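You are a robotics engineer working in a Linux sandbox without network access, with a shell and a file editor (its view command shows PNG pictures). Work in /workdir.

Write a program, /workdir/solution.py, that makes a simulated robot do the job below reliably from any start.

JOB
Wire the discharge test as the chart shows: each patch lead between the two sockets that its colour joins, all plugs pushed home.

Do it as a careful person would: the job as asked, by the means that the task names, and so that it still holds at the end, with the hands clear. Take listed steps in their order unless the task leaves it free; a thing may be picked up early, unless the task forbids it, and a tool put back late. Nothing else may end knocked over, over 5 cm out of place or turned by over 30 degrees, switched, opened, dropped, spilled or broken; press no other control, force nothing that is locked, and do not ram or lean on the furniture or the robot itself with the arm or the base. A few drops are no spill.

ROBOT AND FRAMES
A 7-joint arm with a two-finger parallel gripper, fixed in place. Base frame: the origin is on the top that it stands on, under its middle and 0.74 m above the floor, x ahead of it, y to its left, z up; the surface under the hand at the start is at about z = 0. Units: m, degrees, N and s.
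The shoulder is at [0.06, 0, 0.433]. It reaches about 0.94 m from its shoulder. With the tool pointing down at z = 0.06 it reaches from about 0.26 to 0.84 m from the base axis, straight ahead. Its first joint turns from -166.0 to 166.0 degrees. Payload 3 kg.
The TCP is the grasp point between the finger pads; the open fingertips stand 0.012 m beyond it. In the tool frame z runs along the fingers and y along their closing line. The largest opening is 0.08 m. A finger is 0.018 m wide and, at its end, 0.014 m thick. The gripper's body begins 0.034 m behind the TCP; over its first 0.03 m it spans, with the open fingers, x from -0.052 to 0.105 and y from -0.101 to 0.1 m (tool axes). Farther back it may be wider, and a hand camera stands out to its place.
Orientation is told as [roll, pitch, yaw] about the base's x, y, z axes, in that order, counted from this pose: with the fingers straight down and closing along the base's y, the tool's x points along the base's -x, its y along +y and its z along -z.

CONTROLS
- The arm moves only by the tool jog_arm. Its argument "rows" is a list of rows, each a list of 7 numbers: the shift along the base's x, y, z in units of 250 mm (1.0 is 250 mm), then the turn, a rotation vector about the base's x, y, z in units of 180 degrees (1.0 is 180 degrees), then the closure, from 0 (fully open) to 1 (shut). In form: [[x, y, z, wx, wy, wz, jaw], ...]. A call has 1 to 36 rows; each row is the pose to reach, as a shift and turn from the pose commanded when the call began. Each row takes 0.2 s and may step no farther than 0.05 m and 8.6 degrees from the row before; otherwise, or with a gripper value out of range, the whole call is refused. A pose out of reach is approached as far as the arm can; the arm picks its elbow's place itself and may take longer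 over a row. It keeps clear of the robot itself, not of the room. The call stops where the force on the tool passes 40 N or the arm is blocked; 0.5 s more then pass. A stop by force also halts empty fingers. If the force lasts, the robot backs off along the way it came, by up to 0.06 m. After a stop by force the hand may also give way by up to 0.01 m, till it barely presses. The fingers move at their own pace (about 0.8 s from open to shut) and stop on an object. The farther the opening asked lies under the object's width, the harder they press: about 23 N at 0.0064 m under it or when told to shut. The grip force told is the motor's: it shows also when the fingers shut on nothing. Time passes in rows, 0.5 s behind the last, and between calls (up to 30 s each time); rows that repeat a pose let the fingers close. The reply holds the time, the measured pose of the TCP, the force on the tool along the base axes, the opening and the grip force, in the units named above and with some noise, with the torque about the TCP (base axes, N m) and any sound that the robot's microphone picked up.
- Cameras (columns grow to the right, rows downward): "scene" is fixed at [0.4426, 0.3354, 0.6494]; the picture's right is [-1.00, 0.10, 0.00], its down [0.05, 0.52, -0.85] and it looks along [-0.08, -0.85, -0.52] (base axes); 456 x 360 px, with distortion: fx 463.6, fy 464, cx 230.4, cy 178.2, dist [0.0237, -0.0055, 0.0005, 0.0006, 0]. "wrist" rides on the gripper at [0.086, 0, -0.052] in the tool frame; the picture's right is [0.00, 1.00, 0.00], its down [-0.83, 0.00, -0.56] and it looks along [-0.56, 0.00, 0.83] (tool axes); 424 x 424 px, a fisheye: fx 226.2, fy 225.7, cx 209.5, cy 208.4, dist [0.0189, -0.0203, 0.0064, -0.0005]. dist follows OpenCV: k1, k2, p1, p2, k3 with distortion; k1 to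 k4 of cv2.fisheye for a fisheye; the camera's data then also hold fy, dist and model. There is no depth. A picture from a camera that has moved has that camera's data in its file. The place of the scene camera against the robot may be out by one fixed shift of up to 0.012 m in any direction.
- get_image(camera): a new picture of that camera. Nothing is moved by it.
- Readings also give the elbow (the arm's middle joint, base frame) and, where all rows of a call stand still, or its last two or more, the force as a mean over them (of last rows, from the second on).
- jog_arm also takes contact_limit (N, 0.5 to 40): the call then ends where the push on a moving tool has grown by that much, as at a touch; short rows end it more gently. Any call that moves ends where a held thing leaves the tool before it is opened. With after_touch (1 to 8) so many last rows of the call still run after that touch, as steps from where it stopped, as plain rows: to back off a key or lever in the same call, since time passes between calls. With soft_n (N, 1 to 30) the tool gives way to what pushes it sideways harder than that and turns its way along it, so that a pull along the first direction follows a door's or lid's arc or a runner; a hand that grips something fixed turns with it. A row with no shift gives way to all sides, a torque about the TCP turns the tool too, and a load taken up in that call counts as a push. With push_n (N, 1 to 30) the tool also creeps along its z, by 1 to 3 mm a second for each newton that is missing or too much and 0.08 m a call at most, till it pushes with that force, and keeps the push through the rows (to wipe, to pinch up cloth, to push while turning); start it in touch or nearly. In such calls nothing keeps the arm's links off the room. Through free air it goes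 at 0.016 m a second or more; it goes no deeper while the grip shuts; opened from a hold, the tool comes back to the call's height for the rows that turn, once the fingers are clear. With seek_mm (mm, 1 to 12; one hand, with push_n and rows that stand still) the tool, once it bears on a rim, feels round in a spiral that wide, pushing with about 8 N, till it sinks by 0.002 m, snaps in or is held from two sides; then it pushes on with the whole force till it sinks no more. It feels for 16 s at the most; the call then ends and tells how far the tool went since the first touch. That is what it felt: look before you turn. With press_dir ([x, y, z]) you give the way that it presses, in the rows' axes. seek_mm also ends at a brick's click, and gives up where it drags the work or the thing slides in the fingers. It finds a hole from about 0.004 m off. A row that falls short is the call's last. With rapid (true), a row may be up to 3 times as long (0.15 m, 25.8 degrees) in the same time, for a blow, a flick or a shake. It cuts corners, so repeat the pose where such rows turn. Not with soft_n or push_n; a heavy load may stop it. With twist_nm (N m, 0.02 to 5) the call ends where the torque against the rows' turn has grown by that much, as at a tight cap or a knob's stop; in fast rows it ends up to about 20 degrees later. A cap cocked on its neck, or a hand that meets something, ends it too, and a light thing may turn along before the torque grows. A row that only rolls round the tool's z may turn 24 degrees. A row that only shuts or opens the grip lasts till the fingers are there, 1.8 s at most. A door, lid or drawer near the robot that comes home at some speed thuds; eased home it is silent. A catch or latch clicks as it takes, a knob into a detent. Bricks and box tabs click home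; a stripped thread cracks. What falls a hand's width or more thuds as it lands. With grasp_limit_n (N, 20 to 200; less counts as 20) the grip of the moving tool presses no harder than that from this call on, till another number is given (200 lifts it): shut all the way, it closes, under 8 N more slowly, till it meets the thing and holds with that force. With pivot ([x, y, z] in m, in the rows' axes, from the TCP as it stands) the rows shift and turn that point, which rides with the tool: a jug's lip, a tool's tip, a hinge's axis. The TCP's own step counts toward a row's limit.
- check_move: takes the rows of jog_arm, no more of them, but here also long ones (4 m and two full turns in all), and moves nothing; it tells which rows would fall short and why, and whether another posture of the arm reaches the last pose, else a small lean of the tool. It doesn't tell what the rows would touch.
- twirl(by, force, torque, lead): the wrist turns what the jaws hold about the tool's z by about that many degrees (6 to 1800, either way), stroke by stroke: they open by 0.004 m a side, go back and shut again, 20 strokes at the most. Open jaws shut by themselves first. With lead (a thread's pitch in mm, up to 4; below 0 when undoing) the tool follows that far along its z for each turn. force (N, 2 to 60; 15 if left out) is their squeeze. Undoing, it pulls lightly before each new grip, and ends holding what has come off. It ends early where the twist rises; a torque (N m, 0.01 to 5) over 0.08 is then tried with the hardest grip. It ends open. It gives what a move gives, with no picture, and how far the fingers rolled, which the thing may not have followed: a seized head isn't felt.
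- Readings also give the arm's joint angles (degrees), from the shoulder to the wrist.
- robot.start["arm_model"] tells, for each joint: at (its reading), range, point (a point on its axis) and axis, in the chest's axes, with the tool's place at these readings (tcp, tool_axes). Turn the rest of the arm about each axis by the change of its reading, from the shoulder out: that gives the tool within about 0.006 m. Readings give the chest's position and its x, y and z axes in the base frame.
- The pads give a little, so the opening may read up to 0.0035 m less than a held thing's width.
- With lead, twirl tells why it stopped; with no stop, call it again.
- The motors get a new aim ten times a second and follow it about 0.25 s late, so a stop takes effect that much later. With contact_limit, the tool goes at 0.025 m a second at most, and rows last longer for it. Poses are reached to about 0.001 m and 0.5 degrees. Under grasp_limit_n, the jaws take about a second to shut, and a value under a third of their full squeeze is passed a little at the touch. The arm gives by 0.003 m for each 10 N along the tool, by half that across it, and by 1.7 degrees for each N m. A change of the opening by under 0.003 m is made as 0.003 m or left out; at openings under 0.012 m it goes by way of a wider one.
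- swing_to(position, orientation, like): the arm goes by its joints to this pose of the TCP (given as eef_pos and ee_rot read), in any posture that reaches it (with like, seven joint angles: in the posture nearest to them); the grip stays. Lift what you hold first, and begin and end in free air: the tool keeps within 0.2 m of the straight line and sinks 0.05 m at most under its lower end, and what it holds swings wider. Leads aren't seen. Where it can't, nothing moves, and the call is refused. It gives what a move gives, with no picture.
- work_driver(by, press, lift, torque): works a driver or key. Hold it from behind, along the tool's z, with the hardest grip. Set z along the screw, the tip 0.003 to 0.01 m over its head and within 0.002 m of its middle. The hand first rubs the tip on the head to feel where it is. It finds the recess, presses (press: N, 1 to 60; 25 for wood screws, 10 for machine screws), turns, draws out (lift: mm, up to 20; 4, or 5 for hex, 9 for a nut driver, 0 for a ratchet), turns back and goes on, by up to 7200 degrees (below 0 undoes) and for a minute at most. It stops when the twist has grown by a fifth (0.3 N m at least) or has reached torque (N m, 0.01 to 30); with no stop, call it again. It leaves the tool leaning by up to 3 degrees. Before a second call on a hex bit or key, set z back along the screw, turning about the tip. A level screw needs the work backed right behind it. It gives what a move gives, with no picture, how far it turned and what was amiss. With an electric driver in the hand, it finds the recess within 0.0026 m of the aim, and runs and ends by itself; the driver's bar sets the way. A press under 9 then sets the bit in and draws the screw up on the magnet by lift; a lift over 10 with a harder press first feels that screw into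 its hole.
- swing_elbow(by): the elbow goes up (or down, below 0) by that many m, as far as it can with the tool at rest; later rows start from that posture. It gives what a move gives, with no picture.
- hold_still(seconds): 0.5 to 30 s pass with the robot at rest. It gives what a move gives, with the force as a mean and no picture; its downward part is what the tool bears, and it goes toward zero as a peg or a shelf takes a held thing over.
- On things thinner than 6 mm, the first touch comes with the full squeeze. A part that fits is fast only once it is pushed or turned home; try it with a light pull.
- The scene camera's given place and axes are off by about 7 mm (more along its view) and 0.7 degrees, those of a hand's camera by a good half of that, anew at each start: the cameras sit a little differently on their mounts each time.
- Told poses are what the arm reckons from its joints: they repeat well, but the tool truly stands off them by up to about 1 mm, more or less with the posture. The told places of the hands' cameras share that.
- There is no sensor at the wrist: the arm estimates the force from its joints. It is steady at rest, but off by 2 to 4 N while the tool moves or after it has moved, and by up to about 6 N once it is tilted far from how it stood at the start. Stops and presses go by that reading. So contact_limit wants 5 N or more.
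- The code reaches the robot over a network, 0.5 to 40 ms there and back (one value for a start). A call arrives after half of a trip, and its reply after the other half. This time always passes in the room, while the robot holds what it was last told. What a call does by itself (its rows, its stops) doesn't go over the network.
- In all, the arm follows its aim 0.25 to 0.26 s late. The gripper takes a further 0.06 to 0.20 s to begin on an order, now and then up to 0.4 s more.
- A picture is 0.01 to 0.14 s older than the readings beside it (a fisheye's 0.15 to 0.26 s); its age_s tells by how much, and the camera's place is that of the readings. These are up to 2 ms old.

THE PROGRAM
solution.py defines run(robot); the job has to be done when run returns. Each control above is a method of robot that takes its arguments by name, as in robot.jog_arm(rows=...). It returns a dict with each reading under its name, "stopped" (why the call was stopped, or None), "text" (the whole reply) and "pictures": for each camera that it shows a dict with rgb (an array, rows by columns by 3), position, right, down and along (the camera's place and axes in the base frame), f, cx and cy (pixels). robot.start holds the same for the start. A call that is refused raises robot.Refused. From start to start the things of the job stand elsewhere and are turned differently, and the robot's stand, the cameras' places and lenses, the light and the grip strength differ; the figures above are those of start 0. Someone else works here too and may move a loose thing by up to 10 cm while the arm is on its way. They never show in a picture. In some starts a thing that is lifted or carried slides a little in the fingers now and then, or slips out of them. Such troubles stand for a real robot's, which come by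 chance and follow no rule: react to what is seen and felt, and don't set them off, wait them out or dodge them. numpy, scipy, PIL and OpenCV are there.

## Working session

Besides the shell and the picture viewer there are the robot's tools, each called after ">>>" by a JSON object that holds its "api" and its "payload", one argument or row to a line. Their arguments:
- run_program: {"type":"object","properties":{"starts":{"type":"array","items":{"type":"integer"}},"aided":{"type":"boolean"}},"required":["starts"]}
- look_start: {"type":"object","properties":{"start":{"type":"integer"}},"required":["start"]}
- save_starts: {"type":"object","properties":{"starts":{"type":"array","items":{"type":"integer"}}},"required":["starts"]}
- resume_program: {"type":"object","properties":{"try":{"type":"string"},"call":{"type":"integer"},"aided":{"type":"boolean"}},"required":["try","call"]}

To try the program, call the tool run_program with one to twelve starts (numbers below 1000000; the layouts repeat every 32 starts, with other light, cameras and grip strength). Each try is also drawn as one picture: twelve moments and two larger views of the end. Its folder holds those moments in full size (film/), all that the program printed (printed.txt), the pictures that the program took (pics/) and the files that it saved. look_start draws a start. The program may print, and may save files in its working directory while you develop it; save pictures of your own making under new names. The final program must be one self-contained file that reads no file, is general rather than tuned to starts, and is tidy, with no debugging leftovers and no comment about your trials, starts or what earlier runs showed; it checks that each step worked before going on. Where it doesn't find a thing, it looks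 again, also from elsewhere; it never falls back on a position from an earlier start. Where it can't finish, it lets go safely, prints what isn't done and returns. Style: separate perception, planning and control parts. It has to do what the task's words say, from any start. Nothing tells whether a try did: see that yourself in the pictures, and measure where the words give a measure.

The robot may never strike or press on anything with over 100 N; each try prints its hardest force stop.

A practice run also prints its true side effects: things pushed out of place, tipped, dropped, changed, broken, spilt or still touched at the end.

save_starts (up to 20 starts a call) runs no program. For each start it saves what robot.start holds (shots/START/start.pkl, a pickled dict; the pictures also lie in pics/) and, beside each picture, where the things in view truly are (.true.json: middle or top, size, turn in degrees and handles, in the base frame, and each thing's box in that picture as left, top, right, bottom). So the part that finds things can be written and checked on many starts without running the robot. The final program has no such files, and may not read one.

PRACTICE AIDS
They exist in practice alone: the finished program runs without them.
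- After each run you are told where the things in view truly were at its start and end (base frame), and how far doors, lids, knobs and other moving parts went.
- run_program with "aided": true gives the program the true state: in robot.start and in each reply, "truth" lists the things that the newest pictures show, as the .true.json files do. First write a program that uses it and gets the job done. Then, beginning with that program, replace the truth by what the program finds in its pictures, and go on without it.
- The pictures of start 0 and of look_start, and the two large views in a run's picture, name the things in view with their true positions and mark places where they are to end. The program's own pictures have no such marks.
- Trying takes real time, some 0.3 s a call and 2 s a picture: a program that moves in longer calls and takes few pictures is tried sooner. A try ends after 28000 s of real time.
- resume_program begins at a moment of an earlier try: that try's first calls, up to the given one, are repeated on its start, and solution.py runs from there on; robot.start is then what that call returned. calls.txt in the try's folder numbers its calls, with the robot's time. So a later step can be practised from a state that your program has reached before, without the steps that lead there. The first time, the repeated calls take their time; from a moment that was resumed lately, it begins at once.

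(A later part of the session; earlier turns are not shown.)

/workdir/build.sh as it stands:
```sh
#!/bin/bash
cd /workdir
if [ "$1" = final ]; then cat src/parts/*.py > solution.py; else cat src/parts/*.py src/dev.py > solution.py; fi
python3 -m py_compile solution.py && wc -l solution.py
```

>>> {"api": "run_program", "payload": {
  "starts": [3200,3201,3202,3203,3204,3205,3206,3207,3208,3209,3210,3211]
}}

```text
start 3200: the program ran to its end; ended at 794 s after 521 calls; force stops 0; side effects: none; picture: runs/041_start3200/film.png
truly, at the start (base frame, m): red patch lead middle [0.294, -0.288, 0.003]; red banana plug middle [0.21, -0.348, 0.007], turned 107.0 degrees; red banana plug middle [0.191, -0.287, 0.007], turned 107.0 degrees; yellow patch lead middle [0.519, -0.354, 0.004]; yellow banana plug middle [0.462, -0.449, 0.007], turned 138.0 degrees; yellow banana plug middle [0.434, -0.391, 0.007], turned 136.0 degrees; blue patch lead middle [0.415, -0.335, 0.006]; blue banana plug middle [0.345, -0.402, 0.007], turned 112.0 degrees; blue banana plug middle [0.306, -0.346, 0.007], turned 109.0 degrees; black patch lead middle [0.396, -0.343, 0.002]; black banana plug middle [0.106, -0.27, 0.007], turned 134.0 degrees; black banana plug middle [0.462, -0.635, 0.007], turned 134.0 degrees
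truly, at the end (base frame, m): red patch lead middle [0.405, -0.48, 0.02]; red banana plug middle [0.36, -0.57, 0.036], turned 135.0 degrees; red banana plug middle [0.314, -0.524, 0.036], turned 135.0 degrees; yellow patch lead middle [0.315, -0.389, 0.019]; yellow banana plug middle [0.272, -0.481, 0.036], turned 135.0 degrees; yellow banana plug middle [0.226, -0.435, 0.036], turned 135.0 degrees; blue patch lead middle [0.23, -0.304, 0.021]; blue banana plug middle [0.183, -0.393, 0.036], turned 135.0 degrees; blue banana plug middle [0.137, -0.347, 0.036], turned 135.0 degrees; black patch lead middle [0.379, -0.351, 0.01]; black banana plug middle [0.095, -0.304, 0.036], turned 135.0 degrees; black banana plug middle [0.403, -0.612, 0.036], turned 135.0 degrees; wiring chart middle [0.041, -0.587, 0.133], turned 131.0 degrees
All leads are wired as the chart shows.

start 3201: the program ran to its end; ended at 835 s after 521 calls; force stops 1, the hardest at 40 N; side effects: none; picture: runs/041_start3201/film.png
truly, at the start (base frame, m): red patch lead middle [0.232, 0.326, 0.005]; red banana plug middle [0.312, 0.26, 0.007], turned -147.0 degrees; red banana plug middle [0.258, 0.227, 0.007], turned -148.0 degrees; yellow patch lead middle [0.456, 0.436, 0.003]; yellow banana plug middle [0.536, 0.372, 0.007], turned -146.0 degrees; yellow banana plug middle [0.483, 0.337, 0.007], turned -146.0 degrees; blue patch lead middle [0.311, 0.358, 0.006]; blue banana plug middle [0.411, 0.327, 0.007], turned -124.0 degrees; blue banana plug middle [0.37, 0.276, 0.007], turned -124.0 degrees; black patch lead middle [0.289, 0.302, 0.002]; black banana plug middle [0.27, 0.004, 0.007], turned -125.0 degrees; black banana plug middle [0.562, 0.422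, 0.007], turned -125.0 degrees
truly, at the end (base frame, m): red patch lead middle [0.473, 0.398, 0.02]; red banana plug middle [0.569, 0.36, 0.036], turned -135.0 degrees; red banana plug middle [0.523, 0.314, 0.036], turned -135.0 degrees; yellow patch lead middle [0.392, 0.318, 0.019]; yellow banana plug middle [0.481, 0.272, 0.036], turned -135.0 degrees; yellow banana plug middle [0.435, 0.226, 0.036], turned -135.0 degrees; blue patch lead middle [0.307, 0.232, 0.02]; blue banana plug middle [0.393, 0.184, 0.036], turned -135.0 degrees; blue banana plug middle [0.347, 0.138, 0.036], turned -135.0 degrees; black patch lead middle [0.353, 0.392, 0.01]; black banana plug middle [0.304, 0.095, 0.036], turned -135.0 degrees; black banana plug middle [0.612, 0.403, 0.036], turned -135.0 degrees; wiring chart middle [0.596, 0.035, 0.133], turned -132.0 degrees
Setback: the arm didn't reach its aim
All leads are wired as the chart shows.

start 3202: the program ran to its end; ended at 932 s after 598 calls; force stops 0; side effects: none; picture: runs/041_start3202/film.png
truly, at the start (base frame, m): red patch lead middle [0.248, 0.531, 0.005]; red banana plug middle [0.307, 0.443, 0.007], turned -163.0 degrees; red banana plug middle [0.243, 0.43, 0.007], turned -164.0 degrees; yellow patch lead middle [0.346, 0.624, 0.006]; yellow banana plug middle [0.444, 0.591, 0.007], turned -127.0 degrees; yellow banana plug middle [0.405, 0.54, 0.007], turned -126.0 degrees; blue patch lead middle [0.288, 0.464, 0.003]; blue banana plug middle [0.385, 0.432, 0.007], turned -125.0 degrees; blue banana plug middle [0.349, 0.38, 0.007], turned -126.0 degrees; black patch lead middle [0.251, 0.542, 0.003]; black banana plug middle [0.11, 0.28, 0.007], turned -149.0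 degrees; black banana plug middle [0.548, 0.541, 0.007], turned -150.0 degrees
truly, at the end (base frame, m): red patch lead middle [0.48, 0.54, 0.023]; red banana plug middle [0.569, 0.502, 0.036], turned -135.0 degrees; red banana plug middle [0.523, 0.456, 0.036], turned -135.0 degrees; yellow patch lead middle [0.398, 0.463, 0.019]; yellow banana plug middle [0.481, 0.413, 0.036], turned -135.0 degrees; yellow banana plug middle [0.435, 0.367, 0.036], turned -135.0 degrees; blue patch lead middle [0.3, 0.368, 0.019]; blue banana plug middle [0.393, 0.325, 0.036], turned -135.0 degrees; blue banana plug middle [0.347, 0.279, 0.036], turned -135.0 degrees; black patch lead middle [0.408, 0.507, 0.011]; black banana plug middle [0.304, 0.237, 0.036], turned -135.0 degrees; black banana plug middle [0.612, 0.544, 0.036], turned -135.0 degrees; wiring chart middle [0.597, 0.183, 0.133], turned -138.0 degrees
Setback: the arm didn't reach its aim
All leads are wired as the chart shows.

start 3203: the program ran to its end; ended at 821 s after 526 calls; force stops 0; side effects: none; picture: runs/041_start3203/film.png
truly, at the start (base frame, m): red patch lead middle [0.296, -0.181, 0.004]; red banana plug middle [0.27, -0.281, 0.007], turned 147.0 degrees; red banana plug middle [0.216, -0.246, 0.007], turned 147.0 degrees; yellow patch lead middle [0.428, -0.372, 0.003]; yellow banana plug middle [0.441, -0.474, 0.007], turned 169.0 degrees; yellow banana plug middle [0.378, -0.462, 0.007], turned 169.0 degrees; blue patch lead middle [0.301, -0.265, 0.003]; blue banana plug middle [0.268, -0.362, 0.007], turned 144.0 degrees; blue banana plug middle [0.217, -0.324, 0.007], turned 144.0 degrees; black patch lead middle [0.405, -0.254, 0.002]; black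 banana plug middle [0.113, -0.189, 0.007], turned 136.0 degrees; black banana plug middle [0.481, -0.542, 0.007], turned 136.0 degrees; wiring chart middle [0.009, -0.542, 0.133], turned 134.0 degrees
truly, at the end (base frame, m): red patch lead middle [0.403, -0.477, 0.02]; red banana plug middle [0.36, -0.57, 0.036], turned 135.0 degrees; red banana plug middle [0.314, -0.524, 0.036], turned 135.0 degrees; yellow patch lead middle [0.318, -0.392, 0.02]; yellow banana plug middle [0.272, -0.481, 0.036], turned 135.0 degrees; yellow banana plug middle [0.226, -0.435, 0.036], turned 135.0 degrees; blue patch lead middle [0.227, -0.301, 0.02]; blue banana plug middle [0.183, -0.393, 0.036], turned 135.0 degrees; blue banana plug middle [0.138, -0.347, 0.036], turned 135.0 degrees; black patch lead middle [0.38, -0.336, 0.012]; black banana plug middle [0.095, -0.304, 0.036], turned 135.0 degrees; black banana plug middle [0.403, -0.612, 0.036], turned 135.0 degrees; wiring chart middle [0.009, -0.542, 0.133], turned 134.0 degrees
All leads are wired as the chart shows.

start 3204: the program ran to its end; ended at 741 s after 482 calls; force stops 0; side effects: none; picture: runs/041_start3204/film.png
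truly, at the start (base frame, m): red patch lead middle [0.127, 0.469, 0.003]; red banana plug middle [0.227, 0.446, 0.007], turned -122.0 degrees; red banana plug middle [0.195, 0.391, 0.007], turned -121.0 degrees; yellow patch lead middle [0.434, 0.645, 0.003]; yellow banana plug middle [0.511, 0.577, 0.007], turned -149.0 degrees; yellow banana plug middle [0.456, 0.544, 0.007], turned -149.0 degrees; blue patch lead middle [0.234, 0.458, 0.003]; blue banana plug middle [0.335, 0.44, 0.007], turned -118.0 degrees; blue banana plug middle [0.305, 0.383, 0.007], turned -118.0 degrees; black patch lead middle [0.255, 0.588, 0.002]; black banana plug middle [0.135, 0.324, 0.007], turned -142.0 degrees; black banana plug middle [0.558, 0.613, 0.007], turned -142.0 degrees
truly, at the end (base frame, m): red patch lead middle [0.413, 0.526, 0.033]; red banana plug middle [0.499, 0.502, 0.036], turned -135.0 degrees; red banana plug middle [0.453, 0.456, 0.036], turned -135.0 degrees; yellow patch lead middle [0.318, 0.456, 0.019]; yellow banana plug middle [0.41, 0.413, 0.036], turned -135.0 degrees; yellow banana plug middle [0.364, 0.367, 0.036], turned -135.0 degrees; blue patch lead middle [0.23, 0.368, 0.019]; blue banana plug middle [0.322, 0.325, 0.036], turned -135.0 degrees; blue banana plug middle [0.276, 0.279, 0.036], turned -135.0 degrees; black patch lead middle [0.27, 0.526, 0.011]; black banana plug middle [0.233, 0.237, 0.036], turned -135.0 degrees; black banana plug middle [0.541, 0.544, 0.036], turned -135.0 degrees; wiring chart middle [0.519, 0.193, 0.133], turned -139.0 degrees
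All leads are wired as the chart shows.

start 3205: the program ran to its end; ended at 735 s after 476 calls; force stops 0; side effects: none; picture: runs/041_start3205/film.png
truly, at the start (base frame, m): red patch lead middle [0.212, 0.38, 0.003]; red banana plug middle [0.296, 0.32, 0.007], turned -144.0 degrees; red banana plug middle [0.244, 0.282, 0.007], turned -144.0 degrees; yellow patch lead middle [0.408, 0.534, 0.003]; yellow banana plug middle [0.511, 0.531, 0.007], turned -110.0 degrees; yellow banana plug middle [0.49, 0.471, 0.007], turned -110.0 degrees; blue patch lead middle [0.304, 0.397, 0.003]; blue banana plug middle [0.401, 0.364, 0.007], turned -127.0 degrees; blue banana plug middle [0.363, 0.312, 0.007], turned -127.0 degrees; black patch lead middle [0.329, 0.545, 0.002]; black banana plug middle [0.185, 0.284, 0.007], turned -150.0 degrees; black banana plug middle [0.627, 0.538, 0.007], turned -150.0 degrees; wiring chart middle [0.621, 0.162, 0.133], turned -136.0 degrees
truly, at the end (base frame, m): red patch lead middle [0.477, 0.474, 0.02]; red banana plug middle [0.569, 0.431, 0.036], turned -135.0 degrees; red banana plug middle [0.523, 0.385, 0.036], turned -135.0 degrees; yellow patch lead middle [0.389, 0.386, 0.02]; yellow banana plug middle [0.481, 0.343, 0.036], turned -135.0 degrees; yellow banana plug middle [0.435, 0.297, 0.036], turned -135.0 degrees; blue patch lead middle [0.301, 0.298, 0.019]; blue banana plug middle [0.393, 0.254, 0.036], turned -135.0 degrees; blue banana plug middle [0.347, 0.208, 0.036], turned -135.0 degrees; black patch lead middle [0.337, 0.453, 0.01]; black banana plug middle [0.304, 0.166, 0.036], turned -135.0 degrees; black banana plug middle [0.612, 0.474, 0.036], turned -135.0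 degrees; wiring chart middle [0.621, 0.162, 0.133], turned -136.0 degrees
All leads are wired as the chart shows.

start 3206: the program ran to its end; ended at 727 s after 477 calls; force stops 0; side effects: none; picture: runs/041_start3206/film.png
truly, at the start (base frame, m): red patch lead middle [0.251, 0.365, 0.003]; red banana plug middle [0.338, 0.309, 0.007], turned -141.0 degrees; red banana plug middle [0.288, 0.269, 0.007], turned -141.0 degrees; yellow patch lead middle [0.405, 0.589, 0.003]; yellow banana plug middle [0.497, 0.544, 0.007], turned -134.0 degrees; yellow banana plug middle [0.453, 0.498, 0.007], turned -134.0 degrees; blue patch lead middle [0.321, 0.458, 0.003]; blue banana plug middle [0.424, 0.453, 0.007], turned -111.0 degrees; blue banana plug middle [0.401, 0.393, 0.007], turned -111.0 degrees; black patch lead middle [0.296, 0.539, 0.002]; black banana plug middle [0.256, 0.243, 0.007], turned -129.0 degrees; black banana plug middle [0.578, 0.639, 0.007], turned -129.0 degrees; wiring chart middle [0.67, 0.273, 0.133], turned -133.0 degrees
truly, at the end (base frame, m): red patch lead middle [0.477, 0.545, 0.02]; red banana plug middle [0.569, 0.502, 0.036], turned -135.0 degrees; red banana plug middle [0.524, 0.456, 0.036], turned -135.0 degrees; yellow patch lead middle [0.389, 0.456, 0.02]; yellow banana plug middle [0.481, 0.413, 0.036], turned -135.0 degrees; yellow banana plug middle [0.435, 0.367, 0.036], turned -135.0 degrees; blue patch lead middle [0.301, 0.368, 0.02]; blue banana plug middle [0.393, 0.325, 0.036], turned -135.0 degrees; blue banana plug middle [0.347, 0.279, 0.036], turned -135.0 degrees; black patch lead middle [0.326, 0.512, 0.01]; black banana plug middle [0.304, 0.237, 0.036], turned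 -135.0 degrees; black banana plug middle [0.612, 0.544, 0.036], turned -135.0 degrees; wiring chart middle [0.67, 0.273, 0.133], turned -133.0 degrees
All leads are wired as the chart shows.

start 3207: the program ran to its end; ended at 787 s after 500 calls; force stops 0; side effects: none; picture: runs/041_start3207/film.png
truly, at the start (base frame, m): red patch lead middle [0.39, -0.002, 0.003]; red banana plug middle [0.411, -0.103, 0.007], turned 173.0 degrees; red banana plug middle [0.347, -0.096, 0.007], turned 173.0 degrees; yellow patch lead middle [0.714, 0.036, 0.003]; yellow banana plug middle [0.761, -0.056, 0.007], turned -171.0 degrees; yellow banana plug middle [0.698, -0.066, 0.007], turned -171.0 degrees; blue patch lead middle [0.583, 0.025, 0.003]; blue banana plug middle [0.622, -0.07, 0.007], turned -175.0 degrees; blue banana plug middle [0.559, -0.076, 0.007], turned -175.0 degrees; black patch lead middle [0.569, 0.092, 0.002]; black banana plug middle [0.308, -0.053, 0.007], turned 178.0 degrees; black banana plug middle [0.818, -0.074, 0.007], turned 178.0 degrees; wiring chart middle [0.591, -0.405, 0.133], turned -180.0 degrees
truly, at the end (base frame, m): red patch lead middle [0.672, -0.052, 0.021]; red banana plug middle [0.707, -0.148, 0.036], turned -180.0 degrees; red banana plug middle [0.642, -0.148, 0.036], turned 180.0 degrees; yellow patch lead middle [0.548, -0.052, 0.019]; yellow banana plug middle [0.582, -0.148, 0.036], turned 180.0 degrees; yellow banana plug middle [0.517, -0.148, 0.036], turned 180.0 degrees; blue patch lead middle [0.423, -0.052, 0.021]; blue banana plug middle [0.457, -0.148, 0.036], turned -180.0 degrees; blue banana plug middle [0.392, -0.148, 0.036], turned -180.0 degrees; black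 patch lead middle [0.559, 0.033, 0.01]; black banana plug middle [0.332, -0.148, 0.036], turned 180.0 degrees; black banana plug middle [0.767, -0.148, 0.036], turned 180.0 degrees; wiring chart middle [0.591, -0.405, 0.133], turned -180.0 degrees
All leads are wired as the chart shows.

start 3208: the program ran to its end; ended at 798 s after 516 calls; force stops 0; side effects: none; picture: runs/041_start3208/film.png
truly, at the start (base frame, m): red patch lead middle [0.249, 0.394, 0.003]; red banana plug middle [0.339, 0.344, 0.007], turned -138.0 degrees; red banana plug middle [0.292, 0.301, 0.007], turned -138.0 degrees; yellow patch lead middle [0.388, 0.594, 0.003]; yellow banana plug middle [0.483, 0.554, 0.007], turned -130.0 degrees; yellow banana plug middle [0.441, 0.506, 0.007], turned -130.0 degrees; blue patch lead middle [0.287, 0.505, 0.003]; blue banana plug middle [0.384, 0.47, 0.007], turned -128.0 degrees; blue banana plug middle [0.345, 0.419, 0.007], turned -128.0 degrees; black patch lead middle [0.252, 0.558, 0.002]; black banana plug middle [0.232, 0.26, 0.007], turned -125.0 degrees; black banana plug middle [0.526, 0.677, 0.007], turned -125.0 degrees
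truly, at the end (base frame, m): red patch lead middle [0.477, 0.545, 0.019]; red banana plug middle [0.569, 0.502, 0.036], turned -135.0 degrees; red banana plug middle [0.523, 0.456, 0.036], turned -135.0 degrees; yellow patch lead middle [0.392, 0.46, 0.02]; yellow banana plug middle [0.481, 0.413, 0.036], turned -135.0 degrees; yellow banana plug middle [0.435, 0.367, 0.036], turned -135.0 degrees; blue patch lead middle [0.306, 0.373, 0.019]; blue banana plug middle [0.393, 0.325, 0.036], turned -135.0 degrees; blue banana plug middle [0.347, 0.279, 0.036], turned -135.0 degrees; black patch lead middle [0.325, 0.508, 0.01]; black banana plug middle [0.304, 0.237, 0.036], turned -135.0 degrees; black banana plug middle [0.612, 0.544, 0.036], turned -135.0 degrees; wiring chart middle [0.712, 0.304, 0.133], turned -130.0 degrees
All leads are wired as the chart shows.

start 3209: the program ran to its end; ended at 729 s after 472 calls; force stops 0; side effects: none; picture: runs/041_start3209/film.png
truly, at the start (base frame, m): red patch lead middle [0.251, 0.369, 0.003]; red banana plug middle [0.329, 0.302, 0.007], turned -149.0 degrees; red banana plug middle [0.274, 0.269, 0.007], turned -149.0 degrees; yellow patch lead middle [0.513, 0.564, 0.003]; yellow banana plug middle [0.578, 0.484, 0.007], turned -159.0 degrees; yellow banana plug middle [0.518, 0.461, 0.007], turned -159.0 degrees; blue patch lead middle [0.368, 0.468, 0.003]; blue banana plug middle [0.438, 0.392, 0.007], turned -155.0 degrees; blue banana plug middle [0.379, 0.366, 0.007], turned -155.0 degrees; black patch lead middle [0.291, 0.534, 0.002]; black banana plug middle [0.237, 0.24, 0.007], turned -132.0 degrees; black banana plug middle [0.576, 0.621, 0.007], turned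 -132.0 degrees
truly, at the end (base frame, m): red patch lead middle [0.513, 0.51, 0.019]; red banana plug middle [0.605, 0.467, 0.036], turned -135.0 degrees; red banana plug middle [0.559, 0.421, 0.036], turned -135.0 degrees; yellow patch lead middle [0.425, 0.422, 0.02]; yellow banana plug middle [0.516, 0.378, 0.036], turned -135.0 degrees; yellow banana plug middle [0.471, 0.332, 0.036], turned -135.0 degrees; blue patch lead middle [0.336, 0.333, 0.02]; blue banana plug middle [0.428, 0.29, 0.036], turned -135.0 degrees; blue banana plug middle [0.382, 0.244, 0.036], turned -135.0 degrees; black patch lead middle [0.36, 0.473, 0.01]; black banana plug middle [0.34, 0.201, 0.036], turned -135.0 degrees; black banana plug middle [0.647, 0.509, 0.036], turned -135.0 degrees; wiring chart middle [0.706, 0.209, 0.133], turned -136.0 degrees
All leads are wired as the chart shows.

start 3210: the program ran to its end; ended at 807 s after 524 calls; force stops 0; side effects: none; picture: runs/041_start3210/film.png
truly, at the start (base frame, m): red patch lead middle [0.281, 0.347, 0.003]; red banana plug middle [0.373, 0.3, 0.007], turned -135.0 degrees; red banana plug middle [0.328, 0.255, 0.007], turned -135.0 degrees; yellow patch lead middle [0.436, 0.487, 0.003]; yellow banana plug middle [0.524, 0.433, 0.007], turned -140.0 degrees; yellow banana plug middle [0.475, 0.391, 0.007], turned -140.0 degrees; blue patch lead middle [0.351, 0.437, 0.003]; blue banana plug middle [0.436, 0.379, 0.007], turned -142.0 degrees; blue banana plug middle [0.385, 0.339, 0.007], turned -142.0 degrees; black patch lead middle [0.254, 0.414, 0.002]; black banana plug middle [0.193, 0.121, 0.007], turned -133.0 degrees; black banana plug middle [0.541, 0.494, 0.007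], turned -133.0 degrees
truly, at the end (base frame, m): red patch lead middle [0.477, 0.474, 0.02]; red banana plug middle [0.569, 0.431, 0.036], turned -135.0 degrees; red banana plug middle [0.524, 0.385, 0.036], turned -135.0 degrees; yellow patch lead middle [0.389, 0.386, 0.019]; yellow banana plug middle [0.481, 0.343, 0.036], turned -135.0 degrees; yellow banana plug middle [0.435, 0.297, 0.036], turned -135.0 degrees; blue patch lead middle [0.304, 0.301, 0.019]; blue banana plug middle [0.393, 0.254, 0.036], turned -135.0 degrees; blue banana plug middle [0.347, 0.208, 0.036], turned -135.0 degrees; black patch lead middle [0.346, 0.458, 0.012]; black banana plug middle [0.304, 0.166, 0.036], turned -135.0 degrees; black banana plug middle [0.612, 0.474, 0.036], turned -135.0 degrees; wiring chart middle [0.61, 0.148, 0.133], turned -131.0 degrees
All leads are wired as the chart shows.

start 3211: the program ran to its end; ended at 1016 s after 651 calls; force stops 0; side effects: none; picture: runs/041_start3211/film.png
truly, at the start (base frame, m): red patch lead middle [0.29, 0.296, 0.003]; red banana plug middle [0.391, 0.274, 0.007], turned -121.0 degrees; red banana plug middle [0.358, 0.219, 0.007], turned -121.0 degrees; yellow patch lead middle [0.459, 0.511, 0.005]; yellow banana plug middle [0.562, 0.493, 0.007], turned -117.0 degrees; yellow banana plug middle [0.53, 0.44, 0.007], turned -115.0 degrees; blue patch lead middle [0.385, 0.427, 0.004]; blue banana plug middle [0.488, 0.409, 0.007], turned -116.0 degrees; blue banana plug middle [0.456, 0.354, 0.007], turned -116.0 degrees; black patch lead middle [0.401, 0.465, 0.002]; black banana plug middle [0.319, 0.178, 0.007], turned -139.0 degrees; black banana plug middle [0.696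, 0.521, 0.007], turned -138.0 degrees; wiring chart middle [0.722, 0.192, 0.133], turned -138.0 degrees
truly, at the end (base frame, m): red patch lead middle [0.512, 0.438, 0.02]; red banana plug middle [0.605, 0.396, 0.036], turned -135.0 degrees; red banana plug middle [0.559, 0.35, 0.036], turned -135.0 degrees; yellow patch lead middle [0.425, 0.351, 0.02]; yellow banana plug middle [0.517, 0.307, 0.036], turned -135.0 degrees; yellow banana plug middle [0.471, 0.261, 0.036], turned -135.0 degrees; blue patch lead middle [0.336, 0.262, 0.02]; blue banana plug middle [0.428, 0.219, 0.036], turned -135.0 degrees; blue banana plug middle [0.382, 0.173, 0.036], turned -135.0 degrees; black patch lead middle [0.39, 0.43, 0.01]; black banana plug middle [0.34, 0.131, 0.036], turned -135.0 degrees; black banana plug middle [0.647, 0.438, 0.036], turned -135.0 degrees; wiring chart middle [0.722, 0.192, 0.133], turned -138.0 degrees
All leads are wired as the chart shows.
```

```bash
cd /workdir && cat exp.py && python3 - <<'EOF'
import re
for run in ('041_start3201','039_start27','041_start3202'):
    L=[l.split() for l in open(f'runs/{run}/calls.txt')]
    out=[];t0=0
    for n,t,_,k in [l[:4] for l in L]:
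        t=float(t);out.append(f"|{n}" if k=='get_image' else f"{t-t0:.1f}");t0=t
    s=' '.join(out)
    if run=='041_start3201': print(run,s)
EOF
```

```text
"""exp.py RUN seated_list experiment_file : builds a solution.py that resumes with RUN's bench"""
import sys,glob,pickle,re,numpy as np
name,seated,f=sys.argv[1:4]
b,_,_=pickle.load(open(f'runs/{name}/meta.pkl','rb'))
rolls=re.search(r'rolls (\[.*\])',open(f'runs/{name}/log.txt').read())[1]
s=''.join(open(p).read() for p in sorted(glob.glob('src/parts/*.py')))+open('src/dev.py').read()
s+=f'''
def _prep(job):
    b=Bench(Frame({float(b[0][0])},{float(b[0][1])},{float(b[1])}),np.array({b[2].tolist()}),np.array({b[3].tolist()}))
    job.eyes.bench=b;job.arm.frame=b.frame;job.wiring={{'red':[1,2],'yellow':[3,4],'blue':[5,6],'black':[0,7]}}
    job.hand.rolls={rolls};job.seated=set({seated})
    experiment(job)
Job.prepare=_prep
def experiment(job): pass
def stop(job): raise RuntimeError('end of experiment')
def look(job,closely=False):
    loose,table=job.eyes.survey(job.wiring,job.seated,closely)
    return Planner(job.eyes.bench,job.wiring,job.seated,loose,table,Experience())
'''+(open(f).read() if f!='-' else '')
open('solution.py','w').write(s);compile(s,'s','exec')
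041_start3201 |1 3.2 1.7 |4 2.3 |6 2.6 |8 3.3 |10 2.3 |12 1.8 |14 2.5 |16 2.9 |18 1.7 |20 1.9 |22 4.5 |24 4.4 |26 2.4 0.0 0.0 0.0 0.0 0.1 0.0 0.0 0.0 0.0 0.0 0.9 4.0 2.7 |41 2.1 |43 2.1 |45 4.8 |47 1.5 2.1 1.9 3.2 5.1 1.1 2.1 2.7 1.0 2.0 0.9 2.5 |60 2.1 |62 2.2 |64 5.6 |66 1.5 2.1 1.9 3.2 5.0 1.1 2.3 1.9 1.1 2.1 0.9 2.5 |79 2.1 |81 2.1 |83 4.2 |85 1.4 2.2 1.7 3.2 4.1 1.5 |92 2.4 0.9 0.9 0.9 2.2 1.3 1.7 0.9 0.9 0.9 0.9 1.0 0.9 1.7 1.1 2.1 |109 2.1 |111 2.2 |113 4.7 |115 1.5 2.1 1.9 3.2 5.8 1.1 2.2 1.9 0.9 1.9 0.9 2.4 |128 2.1 |130 2.1 |132 5.9 |134 1.4 2.1 1.9 3.2 5.7 1.5 |141 2.8 0.9 0.9 0.9 2.1 1.6 1.7 0.9 0.9 0.9 0.9 1.0 0.9 1.7 1.1 2.3 |158 2.1 |160 2.2 |162 5.4 |164 1.5 2.1 1.9 3.3 3.5 1.5 |171 3.2 1.1 0.9 1.0 0.9 2.1 1.3 1.7 0.9 0.9 1.0 0.9 0.9 0.9 1.7 1.1 2.7 3.9 2.7 |191 2.2 |193 2.1 |195 4.5 |197 1.4 2.1 1.7 3.2 3.5 1.1 2.1 1.9 1.1 2.1 0.9 2.1 |210 2.2 |212 2.2 |214 5.5 |216 1.5 2.1 2.1 3.2 6.2 1.6 |223 2.7 0.9 0.9 0.9 2.1 1.5 1.8 0.9 0.9 0.9 0.9 0.9 0.9 1.9 1.3 2.5 |240 2.2 |242 2.2 |244 4.3 |246 1.4 2.1 1.8 3.2 4.6 1.5 |253 2.4 0.9 0.9 0.9 2.1 1.6 1.5 0.9 0.9 0.9 0.9 0.9 0.9 0.9 1.0 1.7 1.1 2.3 |272 2.1 |274 2.1 |276 4.8 |278 1.5 2.1 1.7 3.2 7.4 1.1 2.2 1.7 0.9 1.9 1.1 2.5 |291 2.1 |293 2.1 |295 4.7 |297 1.5 2.1 1.7 3.2 5.9 1.2 2.2 1.9 1.0 1.9 0.9 2.7 |310 2.2 |312 2.1 |314 5.1 |316 1.4 2.1 1.8 3.1 6.2 1.1 2.1 2.7 0.9 2.1 0.9 2.2 |329 2.1 |331 2.1 |333 4.6 |335 1.4 2.1 1.8 3.1 5.8 1.5 |342 2.6 0.9 0.9 0.9 2.1 1.3 1.5 0.9 0.9 1.0 0.9 0.9 0.9 1.7 1.1 2.1 |359 2.1 |361 2.2 |363 4.6 |365 1.4 2.0 1.7 3.1 2.3 1.5 |372 3.8 0.9 0.9 8.3 1.0 1.1 2.2 1.7 0.9 1.9 0.9 2.7 |385 1.7 |387 2.0 |389 1.8 |391 4.3 |393 2.2 |395 2.1 |397 4.1 |399 1.4 2.1 1.9 3.2 3.5 1.5 |406 2.6 0.9 0.9 0.9 2.1 1.5 1.5 1.0 0.9 0.9 0.9 0.9 0.9 1.7 1.1 2.1 |423 2.1 |425 2.1 |427 5.5 4.7 1.3 |431 1.4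 2.1 2.2 0.9 0.9 0.9 1.8 4.5 4.5 4.5 0.9 1.9 0.9 4.5 4.6 1.1 |448 2.1 |450 2.1 |452 3.7 |454 1.4 2.1 2.5 1.0 0.9 0.9 1.7 4.5 3.5 1.9 1.2 2.9 |467 2.1 |469 2.1 |471 3.9 |473 1.4 2.1 1.9 3.2 5.8 1.5 |480 2.8 1.1 0.9 0.9 0.9 2.1 1.3 1.7 1.0 0.9 0.9 0.9 1.7 1.1 0.9 0.9 2.0 0.9 0.9 0.9 0.9 0.9 0.9 0.9 0.9 1.0 0.9 0.9 0.9 1.1 1.7 1.1 2.2 |514 1.7 |516 1.9 |518 1.7 |520 5.7
```

```bash
cd /workdir && cat > solution.py <<'EOF'
def run(robot):
    print(robot.start["text"][:900])
EOF
ls runs/041_start3201/pics | grep png | sed -n '70,100p' | tr '\n' ' '; python3 - <<'EOF'
L=[l.split() for l in open('/workdir/runs/041_start3201/calls.txt')]
k=0
for l in L:
    if l[3]=='get_image':
        k+=1
        if 355<int(l[0])<475: print(k,l[0],end='; ')
EOF
```

```text
374_wrist.png 376_wrist.png 378_wrist.png 386_wrist.png 403_wrist.png 405_wrist.png 407_wrist.png 410_wrist.png 417_wrist.png 431_wrist.png 433_wrist.png 435_wrist.png 437_wrist.png 439_wrist.png 441_wrist.png 443_wrist.png 445_wrist.png 453_wrist.png 470_wrist.png 472_wrist.png 474_wrist.png 479_wrist.png 497_wrist.png 499_wrist.png 501_wrist.png 503_wrist.png 517_wrist.png 519_wrist.png 521_wrist.png 523_wrist.png 530_wrist.png 72 359; 73 361; 74 363; 75 365; 76 372; 77 385; 78 387; 79 389; 80 391; 81 393; 82 395; 83 397; 84 399; 85 406; 86 423; 87 425; 88 427; 89 431; 90 448; 91 450; 92 452; 93 454; 94 467; 95 469; 96 471; 97 473; 
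```

>>> {"api": "resume_program", "payload": {
  "try": "041_start3201",
  "call": 375,
  "aided": true
}}

```text
start 3201: the program ran to its end; ended at 601 s after 0 calls; force stops 0; side effects: red patch lead a is still touched; picture: runs/042_start3201/film.png
truly, at the start (base frame, m): red patch lead middle [0.232, 0.326, 0.005]; red banana plug middle [0.312, 0.26, 0.007], turned -147.0 degrees; red banana plug middle [0.258, 0.227, 0.007], turned -148.0 degrees; yellow patch lead middle [0.456, 0.436, 0.003]; yellow banana plug middle [0.536, 0.372, 0.007], turned -146.0 degrees; yellow banana plug middle [0.483, 0.337, 0.007], turned -146.0 degrees; blue patch lead middle [0.311, 0.358, 0.006]; blue banana plug middle [0.411, 0.327, 0.007], turned -124.0 degrees; blue banana plug middle [0.37, 0.276, 0.007], turned -124.0 degrees; black patch lead middle [0.289, 0.302, 0.002]; black banana plug middle [0.27, 0.004, 0.007], turned -125.0 degrees; black banana plug middle [0.562, 0.422, 0.007], turned -125.0 degrees
truly, at the end (base frame, m): red patch lead middle [0.465, 0.401, 0.017]; red banana plug middle [0.556, 0.372, 0.037], turned -137.0 degrees; red banana plug middle [0.523, 0.314, 0.036], turned -135.0 degrees; yellow patch lead middle [0.392, 0.318, 0.019]; yellow banana plug middle [0.481, 0.272, 0.036], turned -135.0 degrees; yellow banana plug middle [0.435, 0.226, 0.036], turned -135.0 degrees; blue patch lead middle [0.306, 0.232, 0.02]; blue banana plug middle [0.393, 0.184, 0.036], turned -135.0 degrees; blue banana plug middle [0.347, 0.138, 0.036], turned -135.0 degrees; black patch lead middle [0.326, 0.299, 0.006]; black banana plug middle [0.612, 0.403, 0.036], turned -135.0 degrees; wiring chart middle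 [0.596, 0.035, 0.133], turned -132.0 degrees
t: 601.2
eef_pos: [0.5372, 0.3918, 0.0381]
ee_rot: [-0.1, -14.1, -45.0]
force: [-10.0, 6.9, 1.5]
moment: [-0.05, -0.07, -0.08]
grip_width: 0.0122
grip_force: 33.3
joint angles: [63.6, 55.6, -21.5, 104.5, 9.1, 23.7, 87.4]
elbow: [0.2218, 0.259, 0.5479]
joints allow a turn about the tool's z of: [60.0, -340.0]
chest position: [0.0001, -0.0001, 0.433]
chest axes: [[1.0, 0.0, 0.0], [0.0, 1.0, 0.0], [0.0, 0.0, 1.0]]
```

>>> {"api": "resume_program", "payload": {
  "try": "041_start3201",
  "call": 466
}}

```text
start 3201: the program ran to its end; ended at 761 s after 0 calls; force stops 1, the hardest at 40 N; side effects: none; picture: runs/043_start3201/film.png
truly, at the start (base frame, m): red patch lead middle [0.232, 0.326, 0.005]; red banana plug middle [0.312, 0.26, 0.007], turned -147.0 degrees; red banana plug middle [0.258, 0.227, 0.007], turned -148.0 degrees; yellow patch lead middle [0.456, 0.436, 0.003]; yellow banana plug middle [0.536, 0.372, 0.007], turned -146.0 degrees; yellow banana plug middle [0.483, 0.337, 0.007], turned -146.0 degrees; blue patch lead middle [0.311, 0.358, 0.006]; blue banana plug middle [0.411, 0.327, 0.007], turned -124.0 degrees; blue banana plug middle [0.37, 0.276, 0.007], turned -124.0 degrees; black patch lead middle [0.289, 0.302, 0.002]; black banana plug middle [0.27, 0.004, 0.007], turned -125.0 degrees; black banana plug middle [0.562, 0.422, 0.007], turned -125.0 degrees
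truly, at the end (base frame, m): red patch lead middle [0.473, 0.398, 0.02]; red banana plug middle [0.569, 0.36, 0.036], turned -135.0 degrees; red banana plug middle [0.523, 0.314, 0.036], turned -135.0 degrees; yellow patch lead middle [0.392, 0.318, 0.019]; yellow banana plug middle [0.481, 0.272, 0.036], turned -135.0 degrees; yellow banana plug middle [0.435, 0.226, 0.036], turned -135.0 degrees; blue patch lead middle [0.307, 0.232, 0.02]; blue banana plug middle [0.393, 0.184, 0.036], turned -135.0 degrees; blue banana plug middle [0.347, 0.138, 0.036], turned -135.0 degrees; black patch lead middle [0.37, 0.538, -0.005]; black banana plug middle [0.272, 0.338, 0.008], turned -154.0 degrees; black banana plug middle [0.612, 0.403, 0.036], turned -135.0 degrees; wiring chart middle [0.596, 0.035, 0.133], turned -132.0 degrees
t: 760.6
eef_pos: [0.2823, 0.184, 0.1703]
ee_rot: [-15.7, 19.8, -47.6]
force: [-1.6, -0.4, -0.9]
mean force: [-1.67, 0.11, -0.75]
moment: [-0.02, -0.12, 0.01]
grip_width: 0.0799
grip_force: 0.0
joint angles: [81.6, 5.1, -45.6, 161.3, 33.7, 39.1, 49.5]
elbow: [0.1309, 0.0759, 0.7431]
joints allow a turn about the tool's z of: [90.0, -260.0]
chest position: [0.0001, -0.0001, 0.433]
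chest axes: [[1.0, 0.0, 0.0], [0.0, 1.0, 0.0], [0.0, 0.0, 1.0]]
stops so far: 1, the hardest at 40 N
```

>>> {"api": "resume_program", "payload": {
  "try": "041_start3201",
  "call": 438
}}

```text
start 3201: the program ran to its end; ended at 701 s after 0 calls; force stops 0; side effects: black patch lead is still touched; picture: runs/044_start3201/film.png
truly, at the start (base frame, m): red patch lead middle [0.232, 0.326, 0.005]; red banana plug middle [0.312, 0.26, 0.007], turned -147.0 degrees; red banana plug middle [0.258, 0.227, 0.007], turned -148.0 degrees; yellow patch lead middle [0.456, 0.436, 0.003]; yellow banana plug middle [0.536, 0.372, 0.007], turned -146.0 degrees; yellow banana plug middle [0.483, 0.337, 0.007], turned -146.0 degrees; blue patch lead middle [0.311, 0.358, 0.006]; blue banana plug middle [0.411, 0.327, 0.007], turned -124.0 degrees; blue banana plug middle [0.37, 0.276, 0.007], turned -124.0 degrees; black patch lead middle [0.289, 0.302, 0.002]; black banana plug middle [0.27, 0.004, 0.007], turned -125.0 degrees; black banana plug middle [0.562, 0.422, 0.007], turned -125.0 degrees
truly, at the end (base frame, m): red patch lead middle [0.473, 0.398, 0.02]; red banana plug middle [0.569, 0.36, 0.036], turned -135.0 degrees; red banana plug middle [0.523, 0.314, 0.036], turned -135.0 degrees; yellow patch lead middle [0.392, 0.318, 0.019]; yellow banana plug middle [0.481, 0.272, 0.036], turned -135.0 degrees; yellow banana plug middle [0.435, 0.226, 0.036], turned -135.0 degrees; blue patch lead middle [0.306, 0.232, 0.02]; blue banana plug middle [0.393, 0.184, 0.036], turned -135.0 degrees; blue banana plug middle [0.347, 0.138, 0.036], turned -135.0 degrees; black patch lead middle [0.328, 0.301, 0.006]; black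 banana plug middle [0.269, 0.004, 0.007], turned -130.0 degrees; black banana plug middle [0.612, 0.403, 0.036], turned -135.0 degrees; wiring chart middle [0.596, 0.035, 0.133], turned -132.0 degrees
t: 700.8
eef_pos: [0.2153, 0.2267, 0.0134]
ee_rot: [-0.1, 0.2, -126.6]
force: [-0.6, 1.5, 0.3]
mean force: [-0.57, 1.46, 0.18]
moment: [-0.08, -0.12, -0.06]
grip_width: 0.0026
grip_force: 32.8
joint angles: [27.1, 43.3, 11.1, 143.6, -130.5, 9.8, -67.2]
elbow: [0.2979, 0.1399, 0.6081]
joints allow a turn about the tool's z of: [80.0, -20.0]
chest position: [0.0001, -0.0001, 0.433]
chest axes: [[1.0, 0.0, 0.0], [0.0, 1.0, 0.0], [0.0, 0.0, 1.0]]
```

>>> {"api": "resume_program", "payload": {
  "try": "041_start3201",
  "call": 457
}}

```text
start 3201: the program ran to its end; ended at 742 s after 0 calls; force stops 1, the hardest at 40 N; side effects: none; picture: runs/045_start3201/film.png
truly, at the start (base frame, m): red patch lead middle [0.232, 0.326, 0.005]; red banana plug middle [0.312, 0.26, 0.007], turned -147.0 degrees; red banana plug middle [0.258, 0.227, 0.007], turned -148.0 degrees; yellow patch lead middle [0.456, 0.436, 0.003]; yellow banana plug middle [0.536, 0.372, 0.007], turned -146.0 degrees; yellow banana plug middle [0.483, 0.337, 0.007], turned -146.0 degrees; blue patch lead middle [0.311, 0.358, 0.006]; blue banana plug middle [0.411, 0.327, 0.007], turned -124.0 degrees; blue banana plug middle [0.37, 0.276, 0.007], turned -124.0 degrees; black patch lead middle [0.289, 0.302, 0.002]; black banana plug middle [0.27, 0.004, 0.007], turned -125.0 degrees; black banana plug middle [0.562, 0.422, 0.007], turned -125.0 degrees
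truly, at the end (base frame, m): red patch lead middle [0.473, 0.398, 0.02]; red banana plug middle [0.569, 0.36, 0.036], turned -135.0 degrees; red banana plug middle [0.523, 0.314, 0.036], turned -135.0 degrees; yellow patch lead middle [0.392, 0.318, 0.019]; yellow banana plug middle [0.481, 0.272, 0.036], turned -135.0 degrees; yellow banana plug middle [0.435, 0.226, 0.036], turned -135.0 degrees; blue patch lead middle [0.307, 0.232, 0.02]; blue banana plug middle [0.393, 0.184, 0.036], turned -135.0 degrees; blue banana plug middle [0.347, 0.138, 0.036], turned -135.0 degrees; black patch lead middle [0.393, 0.476, 0.006]; black banana plug middle [0.268, 0.186, 0.007], turned -175.0 degrees; black banana plug middle [0.612, 0.403, 0.036], turned -135.0 degrees; wiring chart middle [0.596, 0.035, 0.133], turned -132.0 degrees
t: 742.1
eef_pos: [0.2516, 0.285, 0.0125]
ee_rot: [0.0, 0.2, -73.6]
force: [-1.1, -0.8, 0.4]
moment: [0.14, -0.19, 0.24]
grip_width: 0.0155
grip_force: 0.1
joint angles: [48.2, 43.7, 14.3, 149.8, 37.9, -15.9, 95.4]
elbow: [0.2288, 0.219, 0.6059]
joints allow a turn about the tool's z of: [70.0, -360.0]
chest position: [0.0001, -0.0001, 0.433]
chest axes: [[1.0, 0.0, 0.0], [0.0, 1.0, 0.0], [0.0, 0.0, 1.0]]
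stops so far: 1, the hardest at 40 N
stopped in row 10: the force on the tool passed its limit at 40 N (the readings are from after the stop); the commanded pose is now the measured one
```

```bash
cd /workdir && python3 - <<'EOF'
L=[l.split() for l in open('runs/039_start27/calls.txt')]
out=[];t0=0
for n,t,_,k in [l[:4] for l in L]:
    t=float(t);out.append(f"|{n}" if k=='get_image' else f"{t-t0:.1f}");t0=t
print(' '.join(out[38:]))
EOF
```

```text
2.6 |40 2.1 |42 2.2 |44 5.0 |46 1.5 2.1 1.7 3.2 4.2 1.1 2.1 1.7 0.9 1.9 0.9 2.3 |59 2.1 |61 2.1 |63 5.8 |65 1.5 2.1 1.9 3.2 6.2 1.1 2.1 1.9 0.9 1.9 0.9 2.5 |78 2.2 |80 2.1 |82 5.4 |84 1.5 2.1 1.7 3.2 4.8 1.1 2.2 1.7 0.9 1.9 0.9 2.7 |97 2.1 |99 2.1 |101 4.7 |103 1.5 2.1 1.9 3.2 2.3 1.5 |110 2.5 0.9 0.9 0.9 2.1 1.3 1.7 0.9 0.9 0.9 0.9 0.9 0.9 1.9 1.1 0.9 0.9 1.7 0.9 0.9 0.9 0.9 0.9 0.9 0.9 1.0 0.9 0.8 0.9 1.0 0.9 0.9 1.1 1.7 1.1 2.2 |147 2.2 |149 2.1 |151 5.2 |153 1.4 2.2 1.9 3.1 6.3 1.1 2.1 1.9 1.0 1.9 0.9 2.1 |166 2.2 |168 2.1 |170 5.0 |172 1.5 2.1 1.7 3.2 6.1 1.1 2.2 1.7 0.9 2.1 0.9 2.3 |185 2.1 |187 2.1 |189 6.2 |191 1.5 2.1 1.7 3.2 3.2 1.5 |198 3.1 1.1 0.9 0.9 0.9 2.1 1.6 1.7 0.9 0.9 0.9 0.9 0.9 0.9 0.9 1.7 1.1 2.7 3.6 2.7 |219 2.2 |221 2.1 |223 4.9 |225 1.5 2.1 1.9 3.2 3.1 1.5 |232 2.9 0.9 0.9 0.9 2.1 1.3 1.5 0.9 0.9 0.9 0.9 1.0 0.9 1.7 1.1 2.3 |249 2.1 |251 2.2 |253 4.4 |255 1.5 2.1 1.7 3.2 6.5 1.5 |262 2.8 0.9 0.9 0.9 2.1 1.3 1.5 0.9 0.9 0.9 1.0 0.8 1.0 1.7 1.1 2.5 |279 2.1 |281 2.1 |283 4.7 |285 1.5 2.0 1.8 3.1 5.2 1.5 |292 3.2 0.9 0.9 0.9 2.1 1.3 1.5 0.9 0.9 0.9 0.9 0.9 0.9 1.7 1.1 2.5 |309 2.1 |311 2.2 |313 4.5 |315 1.5 2.1 1.7 3.2 3.9 1.1 2.1 1.9 0.9 1.9 0.9 2.5 |328 2.2 |330 2.1 |332 4.9 |334 1.4 2.1 1.7 3.2 5.2 1.1 2.1 1.7 0.9 1.9 0.9 2.7 |347 2.1 |349 2.1 |351 4.5 |353 1.5 2.1 1.9 3.2 4.5 1.1 1.6 2.0 0.9 1.9 0.9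 2.7 |366 2.1 |368 2.1 |370 5.1 |372 1.5 2.1 1.9 3.2 7.6 1.1 2.1 1.9 0.9 2.1 0.9 2.2 |385 2.1 |387 2.2 |389 4.9 |391 1.5 2.1 1.9 3.1 5.7 1.5 |398 2.9 0.9 0.9 0.9 2.1 1.3 1.5 0.9 0.9 0.9 0.9 1.0 0.9 1.7 1.1 2.1 |415 2.1 |417 2.1 |419 4.8 |421 1.5 2.1 1.7 3.2 2.7 1.5 |428 2.8 0.9 0.9 0.9 2.1 1.5 1.7 0.9 0.9 0.9 0.9 0.9 0.9 0.9 2.1 1.1 0.9 0.9 1.8 0.8 1.0 0.9 0.9 0.9 0.9 0.9 0.9 0.9 0.9 0.9 0.9 0.9 1.1 1.7 1.2 2.0 |465 2.1 |467 2.1 |469 5.5 4.5 1.9 |473 1.4 2.1 2.4 0.9 0.9 0.9 1.7 4.5 4.5 0.9 1.7 0.9 4.5 4.6 1.7 |489 2.2 |491 2.1 |493 5.7 1.7 |496 1.5 2.1 2.7 0.9 0.9 1.0 0.7 1.7 1.4 4.5 1.5 |508 2.1 |510 2.2 |512 5.7 1.3 |515 1.5 2.1 2.4 0.9 0.9 0.9 1.7 4.5 4.5 2.5 1.9 0.9 4.5 1.1 |530 2.1 |532 2.1 |534 3.2 |536 2.2 |538 2.1 |540 1.9 |542 2.0 |544 2.1 |546 6.4 |548 1.4 2.1 1.9 3.2 4.5 1.1 2.1 1.7 0.9 2.1 0.9 4.6 2.5 |562 2.1 |564 2.1 |566 4.2 |568 1.5 2.1 1.7 3.2 5.9 1.5 |575 6.8 1.1 1.5 1.9 0.9 2.1 0.9 2.5 |584 2.2 |586 2.1 |588 2.6 |590 2.1 |592 2.0 |594 1.9 |596 2.1 |598 2.2 |600 5.9 |602 1.4 2.1 1.9 3.2 4.2 1.5 |609 3.2 1.1 0.9 0.9 0.9 2.1 1.5 1.7 0.9 0.9 0.9 0.9 0.9 2.1 1.1 0.9 0.9 1.7 0.9 0.9 0.9 0.9 0.9 0.9 0.9 1.0 0.9 0.9 0.9 0.9 1.1 1.7 1.1 2.1 |644 1.7 |646 2.0 |648 1.7 |650 5.9
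```

>>> {"api": "resume_program", "payload": {
  "try": "039_start27",
  "call": 503
}}

```text
start 27: the program ran to its end; ended at 782 s after 0 calls; force stops 1, the hardest at 40 N; side effects: none; picture: runs/046_start27/film.png
truly, at the start (base frame, m): red patch lead middle [0.244, 0.349, 0.003]; red banana plug middle [0.311, 0.271, 0.007], turned -158.0 degrees; red banana plug middle [0.252, 0.246, 0.007], turned -158.0 degrees; yellow patch lead middle [0.395, 0.481, 0.003]; yellow banana plug middle [0.484, 0.43, 0.007], turned -137.0 degrees; yellow banana plug middle [0.437, 0.386, 0.007], turned -137.0 degrees; blue patch lead middle [0.343, 0.409, 0.003]; blue banana plug middle [0.424, 0.346, 0.007], turned -146.0 degrees; blue banana plug middle [0.371, 0.31, 0.007], turned -146.0 degrees; black patch lead middle [0.214, 0.431, 0.002]; black banana plug middle [0.191, 0.134, 0.007], turned -126.0 degrees; black banana plug middle [0.489, 0.548, 0.007], turned -126.0 degrees
truly, at the end (base frame, m): red patch lead middle [0.44, 0.439, 0.025]; red banana plug middle [0.534, 0.396, 0.036], turned -135.0 degrees; red banana plug middle [0.488, 0.35, 0.036], turned -135.0 degrees; yellow patch lead middle [0.354, 0.351, 0.019]; yellow banana plug middle [0.446, 0.307, 0.036], turned -135.0 degrees; yellow banana plug middle [0.4, 0.261, 0.036], turned -135.0 degrees; blue patch lead middle [0.265, 0.262, 0.02]; blue banana plug middle [0.357, 0.219, 0.036], turned -135.0 degrees; blue banana plug middle [0.311, 0.173, 0.036], turned -135.0 degrees; black patch lead middle [0.307, 0.467, 0.006]; black banana plug middle [0.163, 0.215, 0.007], turned -152.0 degrees; black banana plug middle [0.577, 0.438, 0.036], turned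 -135.0 degrees
t: 781.7
eef_pos: [0.1065, 0.3391, 0.0125]
ee_rot: [0.0, 0.1, 98.9]
force: [-0.8, 0.6, -1.6]
mean force: [-1.37, -1.52, 2.48]
moment: [-0.09, -0.06, -0.09]
grip_width: 0.012
grip_force: 0.1
joint angles: [82.0, 42.2, 0.4, 152.7, 1.0, -14.7, -17.6]
elbow: [0.098, 0.2711, 0.612]
joints allow a turn about the tool's z of: [210.0, -270.0]
chest position: [-0.0, 0.0001, 0.4331]
chest axes: [[1.0, 0.0, 0.0], [0.0, 1.0, 0.0], [0.0, 0.0, 1.0]]
stops so far: 1, the hardest at 40 N
stopped in row 1: the force on the tool passed its limit at 40 N (the readings are from after the stop); the commanded pose is now the measured one
```

```bash
cd /workdir && ./build.sh final && cmp solution.py v/final_039.py && cmp solution.py runs/041_start3211/solution.py && cmp solution.py runs/039_start26/solution.py && echo "identical to the tested program" && grep -n -i -E "trial|start [0-9]|earlier run|debug|todo|truth|open\(|\.pkl|\.json" solution.py; grep -n "print(" solution.py; python3 - <<'EOF'
import glob,cv2,numpy as np
ims=[]
for d in sorted(glob.glob('runs/041_start*')):
    f=sorted(glob.glob(d+'/film/*.png'))[-1]
    im=cv2.resize(cv2.imread(f),(456,360));cv2.putText(im,d[-4:],(5,350),0,.7,(0,255,0),2);ims.append(im)
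cv2.imwrite('v/ends.png',np.vstack([np.hstack(ims[i:i+4]) for i in (0,4,8)]))
EOF
cat runs/039_start*/printed.txt runs/041_start*/printed.txt | cut -c1-75 | sort | uniq -c
```

```text
1826 solution.py
identical to the tested program
867:def footprint(plugs):
1030:        room = np.minimum(finger_room(positions, yaws, spans, footprint(neighbours)),
1063:        plugs, cords = footprint(self.others(colour)), self.foreign_cords(colour)
1078:        costs[distance_to(PARKING_SPOTS, footprint(self.partners(plug))) < 0.035] = np.inf
1193:        obstacles = np.vstack([footprint(self.loose)[:, :2], self.foreign_cords(plug.colour)])
1229:        obstacles = footprint([other for other in self.loose if other is not plug])
1737:            print("Couldn't lay the plug down:", setback)
1802:                print("Setback:", setback)
1816:        print(f"Not done: the {', '.join(undone)} lead(s)." if undone else "All leads are wired as the chart shows.")
1825:            print("Stopped:", repr(problem))
     22 All leads are wired as the chart shows.
      3 Setback: something was in the fingers' way
      3 Setback: the arm didn't reach its aim
      1 Setback: the arm was stopped on its way (stopped in row 2: the force on the
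      1 Setback: the arm was stopped on its way (stopped in row 5: the force on the
      1 Setback: the jaws stand at 12.0 mm
      2 Setback: the plug lies badly in the fingers
```

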